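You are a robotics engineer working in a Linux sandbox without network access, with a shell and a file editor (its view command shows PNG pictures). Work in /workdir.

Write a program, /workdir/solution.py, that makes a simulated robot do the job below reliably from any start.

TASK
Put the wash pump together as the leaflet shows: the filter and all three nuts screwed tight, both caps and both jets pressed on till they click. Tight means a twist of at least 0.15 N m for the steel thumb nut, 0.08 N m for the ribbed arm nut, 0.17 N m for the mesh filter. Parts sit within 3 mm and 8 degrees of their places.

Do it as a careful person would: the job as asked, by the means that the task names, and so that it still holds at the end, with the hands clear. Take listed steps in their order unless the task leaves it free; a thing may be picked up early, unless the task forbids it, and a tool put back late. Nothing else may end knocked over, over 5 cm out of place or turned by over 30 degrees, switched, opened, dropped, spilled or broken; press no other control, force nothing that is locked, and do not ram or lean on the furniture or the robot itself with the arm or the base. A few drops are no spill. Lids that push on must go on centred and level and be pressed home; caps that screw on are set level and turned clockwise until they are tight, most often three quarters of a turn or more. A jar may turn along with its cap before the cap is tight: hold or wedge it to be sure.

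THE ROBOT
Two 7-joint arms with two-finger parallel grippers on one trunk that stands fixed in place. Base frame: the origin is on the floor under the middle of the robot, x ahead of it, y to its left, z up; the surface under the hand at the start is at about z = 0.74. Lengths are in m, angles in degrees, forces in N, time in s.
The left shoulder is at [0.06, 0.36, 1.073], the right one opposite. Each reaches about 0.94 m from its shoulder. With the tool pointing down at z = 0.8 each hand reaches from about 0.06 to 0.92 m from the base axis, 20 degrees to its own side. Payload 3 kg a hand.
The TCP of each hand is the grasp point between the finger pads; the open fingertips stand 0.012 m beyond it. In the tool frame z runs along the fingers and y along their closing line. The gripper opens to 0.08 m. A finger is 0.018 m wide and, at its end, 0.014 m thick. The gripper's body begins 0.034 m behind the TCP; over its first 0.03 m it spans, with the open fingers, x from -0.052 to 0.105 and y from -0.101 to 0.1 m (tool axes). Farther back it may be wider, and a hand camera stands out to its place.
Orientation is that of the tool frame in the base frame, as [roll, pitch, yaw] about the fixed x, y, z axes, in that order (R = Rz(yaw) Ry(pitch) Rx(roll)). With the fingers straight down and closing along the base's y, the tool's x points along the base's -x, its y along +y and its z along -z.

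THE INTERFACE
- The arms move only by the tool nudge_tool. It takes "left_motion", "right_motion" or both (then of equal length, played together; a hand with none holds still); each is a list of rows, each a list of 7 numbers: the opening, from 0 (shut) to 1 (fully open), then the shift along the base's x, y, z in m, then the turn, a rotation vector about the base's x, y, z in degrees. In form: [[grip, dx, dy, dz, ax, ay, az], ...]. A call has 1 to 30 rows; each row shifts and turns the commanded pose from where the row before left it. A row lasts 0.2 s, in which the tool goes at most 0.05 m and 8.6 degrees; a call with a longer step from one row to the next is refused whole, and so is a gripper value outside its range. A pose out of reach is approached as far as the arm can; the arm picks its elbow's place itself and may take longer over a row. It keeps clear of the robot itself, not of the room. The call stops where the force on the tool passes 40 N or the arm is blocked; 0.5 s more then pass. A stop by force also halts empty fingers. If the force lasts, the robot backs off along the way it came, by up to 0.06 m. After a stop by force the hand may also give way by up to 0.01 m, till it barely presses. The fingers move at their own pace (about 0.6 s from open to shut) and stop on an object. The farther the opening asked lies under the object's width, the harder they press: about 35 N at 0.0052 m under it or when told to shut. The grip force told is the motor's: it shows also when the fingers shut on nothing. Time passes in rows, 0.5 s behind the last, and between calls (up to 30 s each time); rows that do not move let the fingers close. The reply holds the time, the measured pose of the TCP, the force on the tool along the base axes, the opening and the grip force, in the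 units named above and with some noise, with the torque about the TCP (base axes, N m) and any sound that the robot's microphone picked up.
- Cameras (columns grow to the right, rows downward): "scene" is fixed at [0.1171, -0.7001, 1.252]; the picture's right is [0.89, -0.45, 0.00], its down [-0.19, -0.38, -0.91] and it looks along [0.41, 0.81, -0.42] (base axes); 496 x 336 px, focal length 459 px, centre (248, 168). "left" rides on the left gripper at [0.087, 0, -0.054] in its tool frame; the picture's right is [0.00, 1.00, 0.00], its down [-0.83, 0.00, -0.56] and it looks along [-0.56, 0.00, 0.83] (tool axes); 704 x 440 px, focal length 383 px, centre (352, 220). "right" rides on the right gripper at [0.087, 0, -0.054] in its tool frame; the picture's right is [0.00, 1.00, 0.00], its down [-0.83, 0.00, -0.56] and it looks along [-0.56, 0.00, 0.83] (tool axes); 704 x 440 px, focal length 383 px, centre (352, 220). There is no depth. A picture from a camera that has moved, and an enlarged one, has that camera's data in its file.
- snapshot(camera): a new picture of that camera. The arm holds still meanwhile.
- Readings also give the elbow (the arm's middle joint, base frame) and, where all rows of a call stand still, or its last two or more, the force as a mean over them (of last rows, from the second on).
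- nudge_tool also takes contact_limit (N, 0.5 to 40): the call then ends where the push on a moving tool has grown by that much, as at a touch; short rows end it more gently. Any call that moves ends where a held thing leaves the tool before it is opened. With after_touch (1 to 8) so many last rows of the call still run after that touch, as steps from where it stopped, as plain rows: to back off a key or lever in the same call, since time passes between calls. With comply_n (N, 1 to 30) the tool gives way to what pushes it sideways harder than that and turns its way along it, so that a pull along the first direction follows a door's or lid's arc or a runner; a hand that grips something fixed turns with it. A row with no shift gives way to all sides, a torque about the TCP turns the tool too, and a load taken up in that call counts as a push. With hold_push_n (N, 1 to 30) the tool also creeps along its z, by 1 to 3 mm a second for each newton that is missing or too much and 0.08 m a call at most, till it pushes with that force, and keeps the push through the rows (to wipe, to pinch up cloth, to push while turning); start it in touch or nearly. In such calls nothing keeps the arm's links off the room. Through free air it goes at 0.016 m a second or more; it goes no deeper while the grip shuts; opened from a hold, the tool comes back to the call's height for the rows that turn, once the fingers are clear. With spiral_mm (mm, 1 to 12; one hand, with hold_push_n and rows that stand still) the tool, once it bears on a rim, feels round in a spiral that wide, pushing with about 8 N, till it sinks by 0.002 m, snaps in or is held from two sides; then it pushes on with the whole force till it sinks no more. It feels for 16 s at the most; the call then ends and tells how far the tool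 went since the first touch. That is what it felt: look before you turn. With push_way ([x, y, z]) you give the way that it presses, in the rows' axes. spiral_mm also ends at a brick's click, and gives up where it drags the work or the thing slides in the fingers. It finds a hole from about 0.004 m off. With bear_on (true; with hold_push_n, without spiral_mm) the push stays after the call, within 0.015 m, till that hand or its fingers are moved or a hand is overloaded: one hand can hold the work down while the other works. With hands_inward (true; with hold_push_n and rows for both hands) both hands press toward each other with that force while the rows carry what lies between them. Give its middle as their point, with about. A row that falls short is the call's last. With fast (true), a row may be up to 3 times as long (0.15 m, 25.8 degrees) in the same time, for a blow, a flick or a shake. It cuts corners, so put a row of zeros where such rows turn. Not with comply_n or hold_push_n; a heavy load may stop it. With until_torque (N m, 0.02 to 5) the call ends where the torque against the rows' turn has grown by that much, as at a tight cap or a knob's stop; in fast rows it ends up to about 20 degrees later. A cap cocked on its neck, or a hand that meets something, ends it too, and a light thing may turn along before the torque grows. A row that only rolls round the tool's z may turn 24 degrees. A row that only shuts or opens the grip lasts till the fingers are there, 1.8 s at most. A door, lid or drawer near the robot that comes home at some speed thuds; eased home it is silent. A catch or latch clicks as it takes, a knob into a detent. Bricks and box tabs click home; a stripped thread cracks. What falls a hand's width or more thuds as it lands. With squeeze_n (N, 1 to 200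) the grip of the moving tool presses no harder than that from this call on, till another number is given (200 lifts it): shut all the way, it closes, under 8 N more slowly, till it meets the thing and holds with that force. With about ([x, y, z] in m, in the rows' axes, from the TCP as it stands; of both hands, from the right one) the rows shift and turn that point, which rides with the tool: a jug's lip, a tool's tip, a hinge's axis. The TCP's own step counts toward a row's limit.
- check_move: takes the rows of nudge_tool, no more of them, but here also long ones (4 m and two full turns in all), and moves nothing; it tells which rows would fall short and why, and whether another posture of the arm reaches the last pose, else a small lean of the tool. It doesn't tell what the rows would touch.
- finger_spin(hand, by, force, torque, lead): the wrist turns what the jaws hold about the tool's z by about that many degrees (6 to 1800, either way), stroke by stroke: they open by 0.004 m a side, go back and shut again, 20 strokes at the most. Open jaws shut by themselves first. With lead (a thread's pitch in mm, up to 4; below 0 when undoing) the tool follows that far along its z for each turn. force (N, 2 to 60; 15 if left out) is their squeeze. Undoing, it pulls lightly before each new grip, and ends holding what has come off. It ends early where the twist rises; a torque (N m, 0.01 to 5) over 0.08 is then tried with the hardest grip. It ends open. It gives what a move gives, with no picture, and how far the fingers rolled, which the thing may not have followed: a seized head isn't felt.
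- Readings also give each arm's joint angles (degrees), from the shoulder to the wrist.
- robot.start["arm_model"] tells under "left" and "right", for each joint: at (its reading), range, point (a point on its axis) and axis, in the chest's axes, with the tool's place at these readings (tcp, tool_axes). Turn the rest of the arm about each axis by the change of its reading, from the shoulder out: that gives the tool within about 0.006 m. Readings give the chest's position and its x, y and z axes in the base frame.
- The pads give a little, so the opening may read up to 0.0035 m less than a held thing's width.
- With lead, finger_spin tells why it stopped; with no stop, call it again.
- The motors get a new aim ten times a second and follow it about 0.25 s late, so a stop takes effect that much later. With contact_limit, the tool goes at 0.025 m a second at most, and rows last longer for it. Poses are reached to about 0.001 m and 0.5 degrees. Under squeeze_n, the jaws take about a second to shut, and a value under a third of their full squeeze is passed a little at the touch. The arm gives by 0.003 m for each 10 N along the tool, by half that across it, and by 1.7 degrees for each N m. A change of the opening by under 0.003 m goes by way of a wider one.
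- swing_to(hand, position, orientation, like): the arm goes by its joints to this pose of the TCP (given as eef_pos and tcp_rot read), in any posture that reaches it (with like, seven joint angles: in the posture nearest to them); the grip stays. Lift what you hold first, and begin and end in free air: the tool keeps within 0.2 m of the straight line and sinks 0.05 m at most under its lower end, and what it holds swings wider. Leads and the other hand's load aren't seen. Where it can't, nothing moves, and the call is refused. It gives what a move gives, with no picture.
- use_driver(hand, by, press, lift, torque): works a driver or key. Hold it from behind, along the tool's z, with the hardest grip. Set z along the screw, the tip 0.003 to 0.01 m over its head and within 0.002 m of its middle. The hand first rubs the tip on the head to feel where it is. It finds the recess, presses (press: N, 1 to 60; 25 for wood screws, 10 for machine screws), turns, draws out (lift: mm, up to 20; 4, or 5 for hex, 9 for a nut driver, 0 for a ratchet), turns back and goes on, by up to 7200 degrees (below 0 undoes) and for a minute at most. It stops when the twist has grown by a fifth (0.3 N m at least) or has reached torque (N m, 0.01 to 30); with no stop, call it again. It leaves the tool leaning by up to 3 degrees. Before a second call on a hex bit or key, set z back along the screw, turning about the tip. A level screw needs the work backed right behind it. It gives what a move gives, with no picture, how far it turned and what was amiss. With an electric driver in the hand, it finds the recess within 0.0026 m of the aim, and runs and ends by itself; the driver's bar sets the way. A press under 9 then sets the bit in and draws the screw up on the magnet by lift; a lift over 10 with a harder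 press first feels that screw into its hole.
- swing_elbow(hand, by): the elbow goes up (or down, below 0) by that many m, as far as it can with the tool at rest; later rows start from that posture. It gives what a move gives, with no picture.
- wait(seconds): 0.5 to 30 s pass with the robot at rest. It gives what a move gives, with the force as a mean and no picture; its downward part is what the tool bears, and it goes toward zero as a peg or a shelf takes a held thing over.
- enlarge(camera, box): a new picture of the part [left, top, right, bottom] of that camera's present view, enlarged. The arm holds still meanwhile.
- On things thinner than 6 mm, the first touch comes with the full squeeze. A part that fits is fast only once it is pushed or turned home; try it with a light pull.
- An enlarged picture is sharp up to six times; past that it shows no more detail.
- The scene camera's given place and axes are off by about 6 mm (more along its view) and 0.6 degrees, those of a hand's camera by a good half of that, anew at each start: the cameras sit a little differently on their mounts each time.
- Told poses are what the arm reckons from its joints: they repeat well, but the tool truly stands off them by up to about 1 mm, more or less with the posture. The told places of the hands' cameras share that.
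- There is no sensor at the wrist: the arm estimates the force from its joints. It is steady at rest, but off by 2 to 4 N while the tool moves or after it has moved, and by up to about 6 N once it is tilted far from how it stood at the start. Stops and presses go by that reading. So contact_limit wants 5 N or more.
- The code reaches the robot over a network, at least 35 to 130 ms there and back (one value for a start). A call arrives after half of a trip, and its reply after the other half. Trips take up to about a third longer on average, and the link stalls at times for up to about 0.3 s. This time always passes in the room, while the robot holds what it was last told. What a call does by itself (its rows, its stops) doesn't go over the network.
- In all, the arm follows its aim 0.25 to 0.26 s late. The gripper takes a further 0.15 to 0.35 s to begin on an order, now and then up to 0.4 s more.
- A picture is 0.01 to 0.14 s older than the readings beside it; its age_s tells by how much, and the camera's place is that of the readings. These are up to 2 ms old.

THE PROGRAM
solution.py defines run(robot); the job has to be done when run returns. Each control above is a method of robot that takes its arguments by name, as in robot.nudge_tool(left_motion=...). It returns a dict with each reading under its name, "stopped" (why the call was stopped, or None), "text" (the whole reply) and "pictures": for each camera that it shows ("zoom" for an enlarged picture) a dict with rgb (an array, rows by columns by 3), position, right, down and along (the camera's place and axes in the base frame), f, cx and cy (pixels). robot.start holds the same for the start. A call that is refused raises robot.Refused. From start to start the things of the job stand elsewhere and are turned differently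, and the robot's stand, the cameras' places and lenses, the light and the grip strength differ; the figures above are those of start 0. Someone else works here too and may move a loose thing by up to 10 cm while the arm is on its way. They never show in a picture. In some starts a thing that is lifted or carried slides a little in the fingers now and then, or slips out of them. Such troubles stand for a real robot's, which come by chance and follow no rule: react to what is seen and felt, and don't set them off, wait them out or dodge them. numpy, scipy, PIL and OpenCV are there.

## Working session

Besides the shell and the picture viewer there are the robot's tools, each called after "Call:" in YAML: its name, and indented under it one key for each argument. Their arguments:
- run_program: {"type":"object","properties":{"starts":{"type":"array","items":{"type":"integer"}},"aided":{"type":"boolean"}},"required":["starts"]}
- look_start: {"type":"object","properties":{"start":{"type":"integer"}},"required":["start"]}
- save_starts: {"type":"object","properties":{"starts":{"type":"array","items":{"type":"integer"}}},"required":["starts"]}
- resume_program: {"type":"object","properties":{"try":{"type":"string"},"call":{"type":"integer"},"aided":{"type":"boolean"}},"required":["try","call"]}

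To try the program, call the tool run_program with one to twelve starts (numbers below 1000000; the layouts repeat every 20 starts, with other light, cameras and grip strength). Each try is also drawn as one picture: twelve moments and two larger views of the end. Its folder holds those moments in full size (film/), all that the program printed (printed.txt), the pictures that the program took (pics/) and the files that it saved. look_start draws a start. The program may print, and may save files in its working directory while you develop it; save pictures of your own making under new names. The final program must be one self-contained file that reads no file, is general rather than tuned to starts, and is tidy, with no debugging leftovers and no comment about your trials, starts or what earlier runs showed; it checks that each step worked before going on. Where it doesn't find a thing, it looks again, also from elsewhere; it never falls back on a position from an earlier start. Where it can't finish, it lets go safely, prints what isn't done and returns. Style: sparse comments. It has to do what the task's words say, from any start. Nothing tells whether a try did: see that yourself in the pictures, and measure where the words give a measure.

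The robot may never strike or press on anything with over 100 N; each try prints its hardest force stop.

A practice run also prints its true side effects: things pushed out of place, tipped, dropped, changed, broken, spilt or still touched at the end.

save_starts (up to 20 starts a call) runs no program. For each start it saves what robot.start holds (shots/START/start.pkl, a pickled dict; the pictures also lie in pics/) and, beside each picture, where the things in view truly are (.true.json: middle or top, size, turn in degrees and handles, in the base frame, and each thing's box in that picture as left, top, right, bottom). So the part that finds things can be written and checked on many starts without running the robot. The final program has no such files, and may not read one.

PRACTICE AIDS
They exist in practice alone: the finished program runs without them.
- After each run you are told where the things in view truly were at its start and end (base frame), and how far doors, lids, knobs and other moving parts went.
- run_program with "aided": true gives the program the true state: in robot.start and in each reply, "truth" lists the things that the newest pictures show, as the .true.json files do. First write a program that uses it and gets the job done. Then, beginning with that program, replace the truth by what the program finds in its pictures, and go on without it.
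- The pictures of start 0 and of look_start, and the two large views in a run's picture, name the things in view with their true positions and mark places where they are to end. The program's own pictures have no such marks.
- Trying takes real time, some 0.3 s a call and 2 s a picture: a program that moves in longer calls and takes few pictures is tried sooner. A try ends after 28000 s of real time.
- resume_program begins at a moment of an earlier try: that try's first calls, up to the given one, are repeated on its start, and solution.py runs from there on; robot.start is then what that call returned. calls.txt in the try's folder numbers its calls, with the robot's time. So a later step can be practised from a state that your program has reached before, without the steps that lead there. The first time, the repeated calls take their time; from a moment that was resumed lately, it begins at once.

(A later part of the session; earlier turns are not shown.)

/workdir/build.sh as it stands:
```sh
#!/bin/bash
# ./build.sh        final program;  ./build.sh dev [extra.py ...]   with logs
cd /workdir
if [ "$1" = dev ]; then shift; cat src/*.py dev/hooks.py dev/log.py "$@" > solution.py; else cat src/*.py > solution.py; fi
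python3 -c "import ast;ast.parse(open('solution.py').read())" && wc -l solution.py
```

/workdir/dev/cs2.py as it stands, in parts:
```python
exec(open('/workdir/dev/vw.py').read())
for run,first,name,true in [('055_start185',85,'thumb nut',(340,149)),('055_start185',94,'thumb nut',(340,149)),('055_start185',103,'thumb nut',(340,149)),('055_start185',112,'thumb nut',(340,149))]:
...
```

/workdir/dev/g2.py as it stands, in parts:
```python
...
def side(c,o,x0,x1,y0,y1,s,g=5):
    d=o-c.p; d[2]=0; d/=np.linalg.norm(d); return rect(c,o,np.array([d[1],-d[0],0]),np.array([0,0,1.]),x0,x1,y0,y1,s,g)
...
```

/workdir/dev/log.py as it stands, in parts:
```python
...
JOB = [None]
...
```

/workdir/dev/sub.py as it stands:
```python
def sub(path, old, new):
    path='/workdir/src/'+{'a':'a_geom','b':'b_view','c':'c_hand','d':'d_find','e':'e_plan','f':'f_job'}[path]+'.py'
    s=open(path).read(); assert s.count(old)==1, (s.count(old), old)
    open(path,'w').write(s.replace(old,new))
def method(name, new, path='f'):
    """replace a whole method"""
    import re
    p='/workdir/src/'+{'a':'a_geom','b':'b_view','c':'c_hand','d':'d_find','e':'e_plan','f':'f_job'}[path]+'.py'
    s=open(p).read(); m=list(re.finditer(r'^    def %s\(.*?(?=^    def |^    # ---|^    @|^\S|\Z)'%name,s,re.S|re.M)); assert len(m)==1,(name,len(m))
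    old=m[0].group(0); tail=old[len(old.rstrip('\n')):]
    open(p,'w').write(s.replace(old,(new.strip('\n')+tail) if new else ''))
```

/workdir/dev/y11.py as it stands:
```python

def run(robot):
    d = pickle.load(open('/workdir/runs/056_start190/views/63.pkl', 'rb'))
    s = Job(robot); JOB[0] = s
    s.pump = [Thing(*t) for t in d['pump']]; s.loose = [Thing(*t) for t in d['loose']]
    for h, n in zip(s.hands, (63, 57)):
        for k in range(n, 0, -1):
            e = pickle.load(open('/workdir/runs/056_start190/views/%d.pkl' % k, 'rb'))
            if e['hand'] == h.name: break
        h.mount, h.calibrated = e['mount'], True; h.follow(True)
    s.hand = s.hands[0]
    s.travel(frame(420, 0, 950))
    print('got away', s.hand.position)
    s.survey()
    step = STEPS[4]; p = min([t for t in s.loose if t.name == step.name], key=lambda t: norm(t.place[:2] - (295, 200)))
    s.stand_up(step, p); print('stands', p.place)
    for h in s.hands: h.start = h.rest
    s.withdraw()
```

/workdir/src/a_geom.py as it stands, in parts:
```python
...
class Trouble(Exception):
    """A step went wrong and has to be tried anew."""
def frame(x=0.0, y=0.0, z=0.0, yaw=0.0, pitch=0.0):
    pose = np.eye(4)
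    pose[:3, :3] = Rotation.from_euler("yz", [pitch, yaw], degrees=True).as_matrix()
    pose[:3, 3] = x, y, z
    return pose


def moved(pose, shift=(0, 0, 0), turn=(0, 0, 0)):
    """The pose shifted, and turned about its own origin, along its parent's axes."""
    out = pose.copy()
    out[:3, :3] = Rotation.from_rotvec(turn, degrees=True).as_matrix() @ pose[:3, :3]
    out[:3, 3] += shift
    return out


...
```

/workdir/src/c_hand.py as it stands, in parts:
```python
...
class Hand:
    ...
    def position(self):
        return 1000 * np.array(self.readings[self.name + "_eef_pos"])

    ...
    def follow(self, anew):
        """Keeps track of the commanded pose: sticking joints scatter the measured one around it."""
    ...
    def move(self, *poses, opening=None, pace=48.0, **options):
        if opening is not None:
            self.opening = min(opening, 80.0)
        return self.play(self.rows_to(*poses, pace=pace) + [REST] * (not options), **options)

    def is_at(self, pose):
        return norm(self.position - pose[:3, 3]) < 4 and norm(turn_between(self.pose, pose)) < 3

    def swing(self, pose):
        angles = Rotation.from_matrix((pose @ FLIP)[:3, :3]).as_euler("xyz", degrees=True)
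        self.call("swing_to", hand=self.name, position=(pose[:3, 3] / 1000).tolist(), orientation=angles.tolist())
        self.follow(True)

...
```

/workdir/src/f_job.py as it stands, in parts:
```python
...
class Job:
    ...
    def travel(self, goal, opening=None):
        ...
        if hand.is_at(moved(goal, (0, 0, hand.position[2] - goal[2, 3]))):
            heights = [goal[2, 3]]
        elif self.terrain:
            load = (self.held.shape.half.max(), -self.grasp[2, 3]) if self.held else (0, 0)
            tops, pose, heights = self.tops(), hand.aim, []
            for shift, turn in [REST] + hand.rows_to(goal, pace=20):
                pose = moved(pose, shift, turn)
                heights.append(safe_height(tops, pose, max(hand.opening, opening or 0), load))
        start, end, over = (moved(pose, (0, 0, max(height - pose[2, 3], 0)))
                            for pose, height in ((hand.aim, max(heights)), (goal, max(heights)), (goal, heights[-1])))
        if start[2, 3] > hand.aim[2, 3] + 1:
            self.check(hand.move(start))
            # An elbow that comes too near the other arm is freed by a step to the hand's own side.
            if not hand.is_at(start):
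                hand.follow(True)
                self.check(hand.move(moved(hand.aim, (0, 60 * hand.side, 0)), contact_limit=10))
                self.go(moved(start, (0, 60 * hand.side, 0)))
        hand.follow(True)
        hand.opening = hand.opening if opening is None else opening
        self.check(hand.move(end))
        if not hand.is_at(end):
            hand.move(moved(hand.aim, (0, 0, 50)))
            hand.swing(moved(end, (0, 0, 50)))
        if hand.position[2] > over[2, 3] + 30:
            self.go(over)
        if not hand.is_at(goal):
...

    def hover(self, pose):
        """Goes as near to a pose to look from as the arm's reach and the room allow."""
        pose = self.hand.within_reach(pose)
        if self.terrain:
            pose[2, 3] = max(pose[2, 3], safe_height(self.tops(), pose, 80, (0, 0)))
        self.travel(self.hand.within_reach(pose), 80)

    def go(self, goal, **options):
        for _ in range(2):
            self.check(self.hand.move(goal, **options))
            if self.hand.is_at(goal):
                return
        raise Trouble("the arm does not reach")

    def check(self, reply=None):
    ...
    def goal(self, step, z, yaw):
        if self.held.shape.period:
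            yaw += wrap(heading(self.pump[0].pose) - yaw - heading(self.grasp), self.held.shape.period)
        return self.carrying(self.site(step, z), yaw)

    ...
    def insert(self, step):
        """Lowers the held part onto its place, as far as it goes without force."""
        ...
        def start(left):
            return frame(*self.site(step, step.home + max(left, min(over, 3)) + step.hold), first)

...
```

```bash
cd /workdir && cat runs/060_start190/printed.txt | tail -20
```

```text
start [296. 196. 813.] [-0.083, -0.084, 1.173] [-49.7, -63.8, 122.3, 108.1, 6.7, 45.3, -76.6] None 
elbow [296. 196. 813.] [-0.0778, -0.0828, 1.1781] [-50.7, -62.6, 123.4, 108.1, 4.3, 45.3, -75.0] None clock: 402.8 left_eef_pos: [0.3794, 0.5003, 1.0593] left_tcp_rot: [179.7, -0.1, -179.8] left_ft_force: [0.5, -0.4, 1.6] left_ft_torque: [0.04, 0.04, -0.02] left_finger_gap: 0.0801 left_grip_force: 0.1 left_joint angles: [-65.6, -44.9, 38.4, 152.6, 27.9, 67.9, 
rise [296. 196. 813.] [-0.0778, -0.0828, 1.1781] [-50.7, -62.6, 123.4, 108.1, 4.3, 45.3, -75.0] None clock: 403.6 left_eef_pos: [0.3795, 0.5003, 1.0592] left_tcp_rot: [179.7, -0.1, -179.8] left_ft_force: [1.0, -0.8, 1.2] left_ft_torque: [0.04, 0.09, -0.01] left_finger_gap: 0.0801 left_grip_force: 0.1 left_joint angles: [-65.6, -44.9, 38.4, 152.6, 27.9, 67.9, 
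elbow [296. 196. 813.] [-0.0778, -0.0828, 1.1781] [-50.7, -62.6, 123.4, 108.1, 4.3, 45.3, -75.0] None clock: 404.5 left_eef_pos: [0.3795, 0.5003, 1.0593] left_tcp_rot: [179.7, -0.1, -179.8] left_ft_force: [0.9, -0.7, 1.3] left_ft_torque: [0.03, 0.07, -0.02] left_finger_gap: 0.0801 left_grip_force: 0.0 left_joint angles: [-65.6, -44.9, 38.4, 152.6, 27.9, 67.9, 
rise [296. 196. 813.] [-0.0778, -0.0828, 1.1781] [-50.7, -62.6, 123.4, 108.1, 4.3, 45.3, -75.0] None clock: 405.3 left_eef_pos: [0.3795, 0.5003, 1.0592] left_tcp_rot: [179.7, -0.1, -179.8] left_ft_force: [0.7, -0.8, 1.3] left_ft_torque: [0.05, 0.05, -0.02] left_finger_gap: 0.0801 left_grip_force: 0.1 left_joint angles: [-65.6, -44.9, 38.4, 152.6, 27.9, 67.9, 
away [296. 196. 813.] [-0.0778, -0.0828, 1.1781] [-50.7, -62.6, 123.4, 108.1, 4.3, 45.3, -75.0] None clock: 406.1 left_eef_pos: [0.3795, 0.5003, 1.0592] left_tcp_rot: [179.7, -0.1, -179.8] left_ft_force: [1.0, -0.7, 1.3] left_ft_torque: [0.03, 0.09, -0.03] left_finger_gap: 0.0801 left_grip_force: 0.1 left_joint angles: [-65.6, -44.9, 38.4, 152.6, 27.9, 67.9, 
```

```bash
cd /workdir && cat > dev/y13.py <<'EOF'

def run(robot):
    s = Job(robot); JOB[0] = s
    h = s.hand = s.hands[0]
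    h.follow(True)
    def st(tag, r=None):
        print(tag, h.position.round(), h.readings['right_elbow'], h.readings['right_joint angles'], (r or {}).get('stopped'))
    st('start')
    for d in ((0,-60,0),(0,-60,30),(0,-100,60),(60,0,0),(60,0,30),(40,-40,30),(-40,0,0),(-40,-40,30), (0,-200,100)):
        r = robot.check_move(right_motion=[[0.5, *(np.array(d)/1000).tolist(), 0,0,0]])
        print(d, r['text'][:300].replace('\n', ' '))
    try:
        h.swing(moved(h.aim, (0, 0, 130))); st('swung')
    except Exception as e: print('refused', e)
    r = h.move(frame(420, 0, 950)); st('away', r)
EOF
./build.sh dev dev/y13.py
```

```text
1827 solution.py
```

Call:
resume_program:
  try: "056_start190"
  call: 216
  aided: true

```text
start 190: the program ran to its end; ended at 403 s after 11 calls; force stops 0; side effects: none; picture: runs/061_start190/film.png
truly, at the start (base frame, m): pump housing middle [0.56, -0.029, 0.764], turned -78.0 degrees; shaft seal middle [0.377, 0.21, 0.744], turned -31.0 degrees; pump impeller middle [0.344, 0.113, 0.75], turned 6.0 degrees; pump cover middle [0.633, 0.193, 0.778], turned 5.0 degrees; thrust ring middle [0.475, 0.318, 0.745], turned -138.0 degrees; spare spray arm middle [0.353, -0.044, 0.749], turned -86.0 degrees; drain valve middle [0.535, 0.192, 0.757], turned 55.0 degrees; coarse strainer middle [0.546, -0.197, 0.759], turned -25.0 degrees; impeller cap middle [0.411, 0.102, 0.745], turned -177.0 degrees; steel thumb nut middle [0.42, -0.204, 0.749], turned 156.0 degrees; steel thumb nut middle [0.45, -0.262, 0.749], turned 155.0 degrees; ribbed arm nut middle [0.277, -0.03, 0.748], turned -123.0 degrees; spray jet middle [0.273, 0.075, 0.746], turned -6.0 degrees; spray jet middle [0.401,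 -0.143, 0.746], turned -76.0 degrees; valve cap middle [0.659, -0.203, 0.752], turned 132.0 degrees; mesh filter middle [0.277, -0.106, 0.763], turned 153.0 degrees
truly, at the end (base frame, m): pump housing middle [0.56, -0.029, 0.764], turned -78.0 degrees; shaft seal middle [0.377, 0.21, 0.744], turned -31.0 degrees; pump impeller middle [0.344, 0.113, 0.75], turned 6.0 degrees; pump cover middle [0.633, 0.193, 0.778], turned 5.0 degrees; thrust ring middle [0.475, 0.318, 0.745], turned -138.0 degrees; spare spray arm middle [0.353, -0.044, 0.749], turned -86.0 degrees; drain valve middle [0.535, 0.192, 0.757], turned 55.0 degrees; coarse strainer middle [0.546, -0.197, 0.759], turned -25.0 degrees; impeller cap middle [0.411, 0.102, 0.745], turned -177.0 degrees; steel thumb nut middle [0.42, -0.204, 0.749], turned 156.0 degrees; steel thumb nut middle [0.294, 0.201, 0.75], turned 75.0 degrees; ribbed arm nut middle [0.452, 0.171, 0.748], turned -64.0 degrees; spray jet middle [0.273, 0.075, 0.746], turned -6.0 degrees; valve cap middle [0.659, -0.203, 0.752], turned 132.0 degrees; mesh filter middle [0.277, -0.106, 0.763], turned 153.0 degrees; blue button middle [0.355, 0.36, 0.747], turned -90.0 degrees
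start [296. 196. 813.] [-0.083, -0.084, 1.173] [-49.7, -63.8, 122.3, 108.1, 6.7, 45.3, -76.6] None
(0, -60, 0) every row is in reach
(0, -60, 30) every row is in reach
(0, -100, 60) right hand would fall short: row 1 (row 1: the arm would meet the other arm; short by 0.113 m and 0.0 degrees; another posture of the arm reaches the last pose)
(60, 0, 0) every row is in reach
(60, 0, 30) right hand would fall short: row 1 (row 1: the arm would meet the other arm; short by 0.066 m and 0.0 degrees; no clear posture reaches the last pose from here; it does with the tool turned by [9.0, -4.0, 11.0] degrees about the base axes)
(40, -40, 30) right hand would fall short: row 1 (row 1: the arm would meet the other arm; short by 0.059 m and 0.0 degrees; another posture of the arm reaches the last pose)
(-40, 0, 0) right hand would fall short: row 1 (row 1: the arm would meet the robot's body; short by 0.039 m and 0.0 degrees; another posture of the arm reaches the last pose)
(-40, -40, 30) right hand would fall short: row 1 (row 1: the arm would meet the robot's body; short by 0.063 m and 0.0 degrees; another posture of the arm reaches the last pose)
(0, -200, 100) every row is in reach
refused it found no way there; nothing moved
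away [296. 196. 813.] [-0.0828, -0.0838, 1.1721] [-49.7, -64.0, 122.3, 108.1, 6.7, 45.4, -76.5] None
```

```bash
cd /workdir && cat runs/061_start190/printed.txt | tail -20
```

```text
start [296. 196. 813.] [-0.083, -0.084, 1.173] [-49.7, -63.8, 122.3, 108.1, 6.7, 45.3, -76.6] None
(0, -60, 0) every row is in reach
(0, -60, 30) every row is in reach
(0, -100, 60) right hand would fall short: row 1 (row 1: the arm would meet the other arm; short by 0.113 m and 0.0 degrees; another posture of the arm reaches the last pose)
(60, 0, 0) every row is in reach
(60, 0, 30) right hand would fall short: row 1 (row 1: the arm would meet the other arm; short by 0.066 m and 0.0 degrees; no clear posture reaches the last pose from here; it does with the tool turned by [9.0, -4.0, 11.0] degrees about the base axes)
(40, -40, 30) right hand would fall short: row 1 (row 1: the arm would meet the other arm; short by 0.059 m and 0.0 degrees; another posture of the arm reaches the last pose)
(-40, 0, 0) right hand would fall short: row 1 (row 1: the arm would meet the robot's body; short by 0.039 m and 0.0 degrees; another posture of the arm reaches the last pose)
(-40, -40, 30) right hand would fall short: row 1 (row 1: the arm would meet the robot's body; short by 0.063 m and 0.0 degrees; another posture of the arm reaches the last pose)
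(0, -200, 100) every row is in reach
refused it found no way there; nothing moved
away [296. 196. 813.] [-0.0828, -0.0838, 1.1721] [-49.7, -64.0, 122.3, 108.1, 6.7, 45.4, -76.5] None
```

```bash
cd /workdir && export OPENBLAS_NUM_THREADS=1 && python3 - <<'EOF'
import sys
sys.path.insert(0,'/workdir/dev')
from sub import *
sub('f','''            self.check(hand.move(start))
            # An elbow that comes too near the other arm is freed by a step to the hand's own side.
            if not hand.is_at(start):
                hand.follow(True)
                self.check(hand.move(moved(hand.aim, (0, 60 * hand.side, 0)), contact_limit=10))
                self.go(moved(start, (0, 60 * hand.side, 0)))
''','''            self.rise(start[2, 3])
''')
sub('f','''    def hover(self, pose):''','''    def rise(self, height):
        """Goes straight up; an elbow that comes too near the other arm is freed by steps to the hand's own side."""
        hand = self.hand
        for _ in range(4):
            self.check(hand.move(moved(hand.aim, (0, 0, height - hand.aim[2, 3]))))
            if hand.position[2] > height - 4:
                return
            hand.follow(True)
            self.check(hand.move(moved(hand.aim, (0, 60 * hand.side, 25)), contact_limit=10))
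        raise Trouble("the arm does not reach")

    def hover(self, pose):''')
sub('f','''        start, end, over = (moved(pose, (0, 0, max(height - pose[2, 3], 0)))
                            for pose, height in ((hand.aim, max(heights)), (goal, max(heights)), (goal, heights[-1])))
        if start[2, 3] > hand.aim[2, 3] + 1:
            self.rise(start[2, 3])
''','''        end, over = (moved(goal, (0, 0, max(height - goal[2, 3], 0))) for height in (max(heights), heights[-1]))
        if max(heights) > hand.aim[2, 3] + 1:
            self.rise(max(heights))
''')
EOF
./build.sh dev dev/y11.py; grep -n "hand.move(start)\|self.go(start)" src_bak_1020/f_job.py
```

```text
1835 solution.py
94:            self.go(start)
```

Call:
resume_program:
  try: "056_start190"
  call: 216
  aided: true

```text
start 190: the program ran to its end; ended at 474 s after 30 calls; force stops 0; side effects: none; picture: runs/062_start190/film.png
truly, at the start (base frame, m): pump housing middle [0.56, -0.029, 0.764], turned -78.0 degrees; shaft seal middle [0.377, 0.21, 0.744], turned -31.0 degrees; pump impeller middle [0.344, 0.113, 0.75], turned 6.0 degrees; pump cover middle [0.633, 0.193, 0.778], turned 5.0 degrees; thrust ring middle [0.475, 0.318, 0.745], turned -138.0 degrees; spare spray arm middle [0.353, -0.044, 0.749], turned -86.0 degrees; drain valve middle [0.535, 0.192, 0.757], turned 55.0 degrees; coarse strainer middle [0.546, -0.197, 0.759], turned -25.0 degrees; impeller cap middle [0.411, 0.102, 0.745], turned -177.0 degrees; steel thumb nut middle [0.42, -0.204, 0.749], turned 156.0 degrees; steel thumb nut middle [0.45, -0.262, 0.749], turned 155.0 degrees; ribbed arm nut middle [0.277, -0.03, 0.748], turned -123.0 degrees; spray jet middle [0.273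, 0.075, 0.746], turned -6.0 degrees; spray jet middle [0.401, -0.143, 0.746], turned -76.0 degrees; valve cap middle [0.659, -0.203, 0.752], turned 132.0 degrees; mesh filter middle [0.277, -0.106, 0.763], turned 153.0 degrees
truly, at the end (base frame, m): pump housing middle [0.56, -0.029, 0.764], turned -78.0 degrees; shaft seal middle [0.377, 0.21, 0.744], turned -31.0 degrees; pump impeller middle [0.344, 0.113, 0.75], turned 6.0 degrees; pump cover middle [0.633, 0.193, 0.778], turned 5.0 degrees; thrust ring middle [0.475, 0.318, 0.745], turned -138.0 degrees; spare spray arm middle [0.353, -0.044, 0.749], turned -86.0 degrees; drain valve middle [0.535, 0.192, 0.757], turned 55.0 degrees; coarse strainer middle [0.546, -0.197, 0.759], turned -25.0 degrees; impeller cap middle [0.411, 0.102, 0.745], turned -177.0 degrees; steel thumb nut middle [0.42, -0.204, 0.749], turned 156.0 degrees; steel thumb nut middle [0.294, 0.201, 0.75], turned 75.0 degrees; ribbed arm nut middle [0.452, 0.171, 0.748], turned -64.0 degrees; spray jet middle [0.273, 0.075, 0.746], turned -6.0 degrees; spray jet middle [0.401, -0.143, 0.746], turned -76.0 degrees; valve cap middle [0.659, -0.203, 0.752], turned 132.0 degrees; mesh filter middle [0.277, -0.106, 0.763], turned 153.0 degrees
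got away [4.194e+02 8.000e-01 9.490e+02]
stands [ 420.61444418 -203.44024711  740.        ]
```

```bash
cd /workdir && export OPENBLAS_NUM_THREADS=1 && python3 - <<'EOF'
import sys
sys.path.insert(0,'/workdir/dev')
from sub import *
sub('f','''        for _ in range(4):
            self.check(hand.move(moved(hand.aim, (0, 0, height - hand.aim[2, 3]))))
            if hand.position[2] > height - 4:
                return
            hand.follow(True)
            self.check(hand.move(moved(hand.aim, (0, 60 * hand.side, 25)), contact_limit=10))
''','''        for attempt in range(5):
            if attempt > 1:
                self.check(hand.move(moved(hand.aim, (0, 60 * hand.side, 25)), contact_limit=10))
            self.check(hand.move(moved(hand.aim, (0, 0, max(height - hand.aim[2, 3], 0)))))
            if hand.position[2] > height - 4:
                return
''')
EOF
./build.sh dev && python3 dev/mock.py 22 | tail -3; ./build.sh && python3 -m pyflakes solution.py 2>&1 | head; grep -n "print(\|open(\|pickle\|truth" solution.py; cp -r src src_bak_1240
```

```text
1817 solution.py
The pump is put together.
4.684819459915161
1688 solution.py
python3.13: No module named pyflakes
1653:                print(f"{step.name}: {trouble}")
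1674:                    print(f"Withdrawing: {trouble}")
1684:        print("Not done: " + ", ".join(step.name for step in self.todo) if self.todo else "The pump is put together.")
```

```bash
cd /workdir && diff -u src_bak_1020/d_find.py src/d_find.py; diff -u src_bak_1020/b_view.py src/b_view.py; diff -u src_bak_1020/e_plan.py src/e_plan.py;  diff -u src_bak_1020/a_geom.py src/a_geom.py; diff -u src_bak_1020/c_hand.py src/c_hand.py
```

```text
--- src_bak_1020/d_find.py	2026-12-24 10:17:41.750103625 +0000
+++ src/d_find.py	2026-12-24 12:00:35.192974582 +0000
@@ -82,7 +82,7 @@
     return best, best_yaw
 
 
-def spot(views, name, count=5, ground=TABLE):
+def spot(views, name, count, ground=TABLE):
     """The likeliest places of a thing in one hand's pictures, as (score, thing)."""
     shape, (levels, colour) = SHAPES[name], LOOKS[name]
     cell, yaws = (2.5, range(0, shape.period, 4)) if shape.period >= 180 else (1.25, [0])
@@ -113,12 +113,11 @@
     for k, rest in enumerate(part.shape.rests + propped):
         if k == len(part.shape.rests) and max(match[3] for match in matches) > 0.5:
             break
-        shape, lying = Assembly([(marked, rest)], frame()), 5 < tilt(rest) < 170
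+        shape, lying = Assembly([(marked, rest)], frame()), is_lying(rest)
         turns = range(0, 360, 12) if lying else range(0, part.shape.period or 1, 3)
-        for view in views:
-            start = search(view, shape, part.pose, max(24, 0.55 * marked.height), turns, screens)
-            for turn in (0, 180)[:1 + lying]:
-                place, share = fit(views, shape, start @ frame(yaw=turn), (3, 3, 0.7, 2, 2, 8), 2.5, screens)
-                count = sum(len(other.edges_of(shape, place, screens)) for other in views)
-                matches.append(((share - 0.28) * count ** 0.5, upright(place, part.ground), rest, share))
+        start = search(views, shape, part.pose, max(24, 0.55 * marked.height), turns, screens)
+        for turn in (0, 180)[:1 + lying]:
+            place, share = fit(views, shape, start @ frame(yaw=turn), (3, 3, 0.7, 2, 2, 8), 2.5, screens)
+            count = sum(len(view.edges_of(shape, place, screens)) for view in views)
+            matches.append(((share - 0.28) * count ** 0.5, upright(place, part.ground), rest, share))
     return max(matches, key=lambda match: match[0])[1:]
--- src_bak_1020/b_view.py	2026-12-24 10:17:41.750025985 +0000
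+++ src/b_view.py	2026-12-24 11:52:07.686896796 +0000
@@ -122,23 +122,23 @@
         return np.where(peaks[best], steps[best[1]] + 0.25 * (before[best] - after[best]) / bend, np.nan)
 
 
-def search(view, shape, pose, span, turns=(0.0,), screens=()):
+def search(views, shape, pose, span, turns=(0.0,), screens=()):
     """The best match of the shape among level shifts of up to span and the given turns."""
-    pixel = view.pixel(pose[:3, 3])
-    step = max(span / 14, pixel)
-    field = cv2.GaussianBlur(edge_field(view.image, 3 * view.grain + 2), (0, 0), 0.6 * step / pixel)
+    pixels = [view.pixel(pose[:3, 3]) for view in views]
+    step = max(span / 14, *pixels)
+    fields = [cv2.GaussianBlur(edge_field(view.image, 3 * view.grain + 2), (0, 0), 0.6 * step / pixel)
+              for view, pixel in zip(views, pixels)]
     ticks = np.arange(-np.ceil(span / step), np.ceil(span / step) + 1) * step
     shifts = np.stack(np.meshgrid(ticks, ticks, [0.0]), -1).reshape(-1, 3)
-    best, best_pose = -1.0, pose
+    best, best_pose = 0.0, pose
     for turn in turns:
-        trial = pose @ frame(yaw=turn)
-        edges = view.edges_of(shape, trial, screens)
-        if len(edges) < 20:
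-            continue
-        edges = edges[::len(edges) // 160 + 1]
-        normals = view.trace(edges, trial)[1]
-        uv = view.project(apply(trial, edges[:, :3]) + shifts[:, None])
-        scores = (sample(field, uv) * doubled(normals)).sum(2).mean(1)
+        trial, scores = pose @ frame(yaw=turn), np.zeros(len(shifts))
+        for view, field in zip(views, fields):
+            edges = view.edges_of(shape, trial, screens)
+            if len(edges) >= 20:
+                edges = edges[::len(edges) // 160 + 1]
+                uv = view.project(apply(trial, edges[:, :3]) + shifts[:, None])
+                scores += (sample(field, uv) * doubled(view.trace(edges, trial)[1])).sum(2).mean(1)
         if scores.max() > best:
             best, best_pose = scores.max(), moved(trial, shifts[scores.argmax()])
     return best_pose
--- src_bak_1020/a_geom.py	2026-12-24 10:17:41.749987285 +0000
+++ src/a_geom.py	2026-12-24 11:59:27.829617580 +0000
@@ -49,6 +49,10 @@
     return np.degrees(np.arccos(np.clip(pose[2, 2], -1, 1)))
 
 
+def is_lying(pose):
+    return 5 < tilt(pose) < 170
+
+
 def upright(pose, z=None):
     return frame(pose[0, 3], pose[1, 3], pose[2, 3] if z is None else z, heading(pose))
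 
@@ -308,8 +312,8 @@
         return apply(self.pose, self.shape.tops)
 
     def covers(self, point, margin):
-        hull = cv2.convexHull(np.float32(self.tops[:, :2]))
-        return cv2.pointPolygonTest(hull, (float(point[0]), float(point[1])), True) > -margin
+        nearest = norm(self.tops[:, :2] - point[:2], axis=1).min()
+        return min(nearest, norm(self.place[:2] - point[:2]) - self.shape.radius) < margin
 
 
 class Assembly:
```

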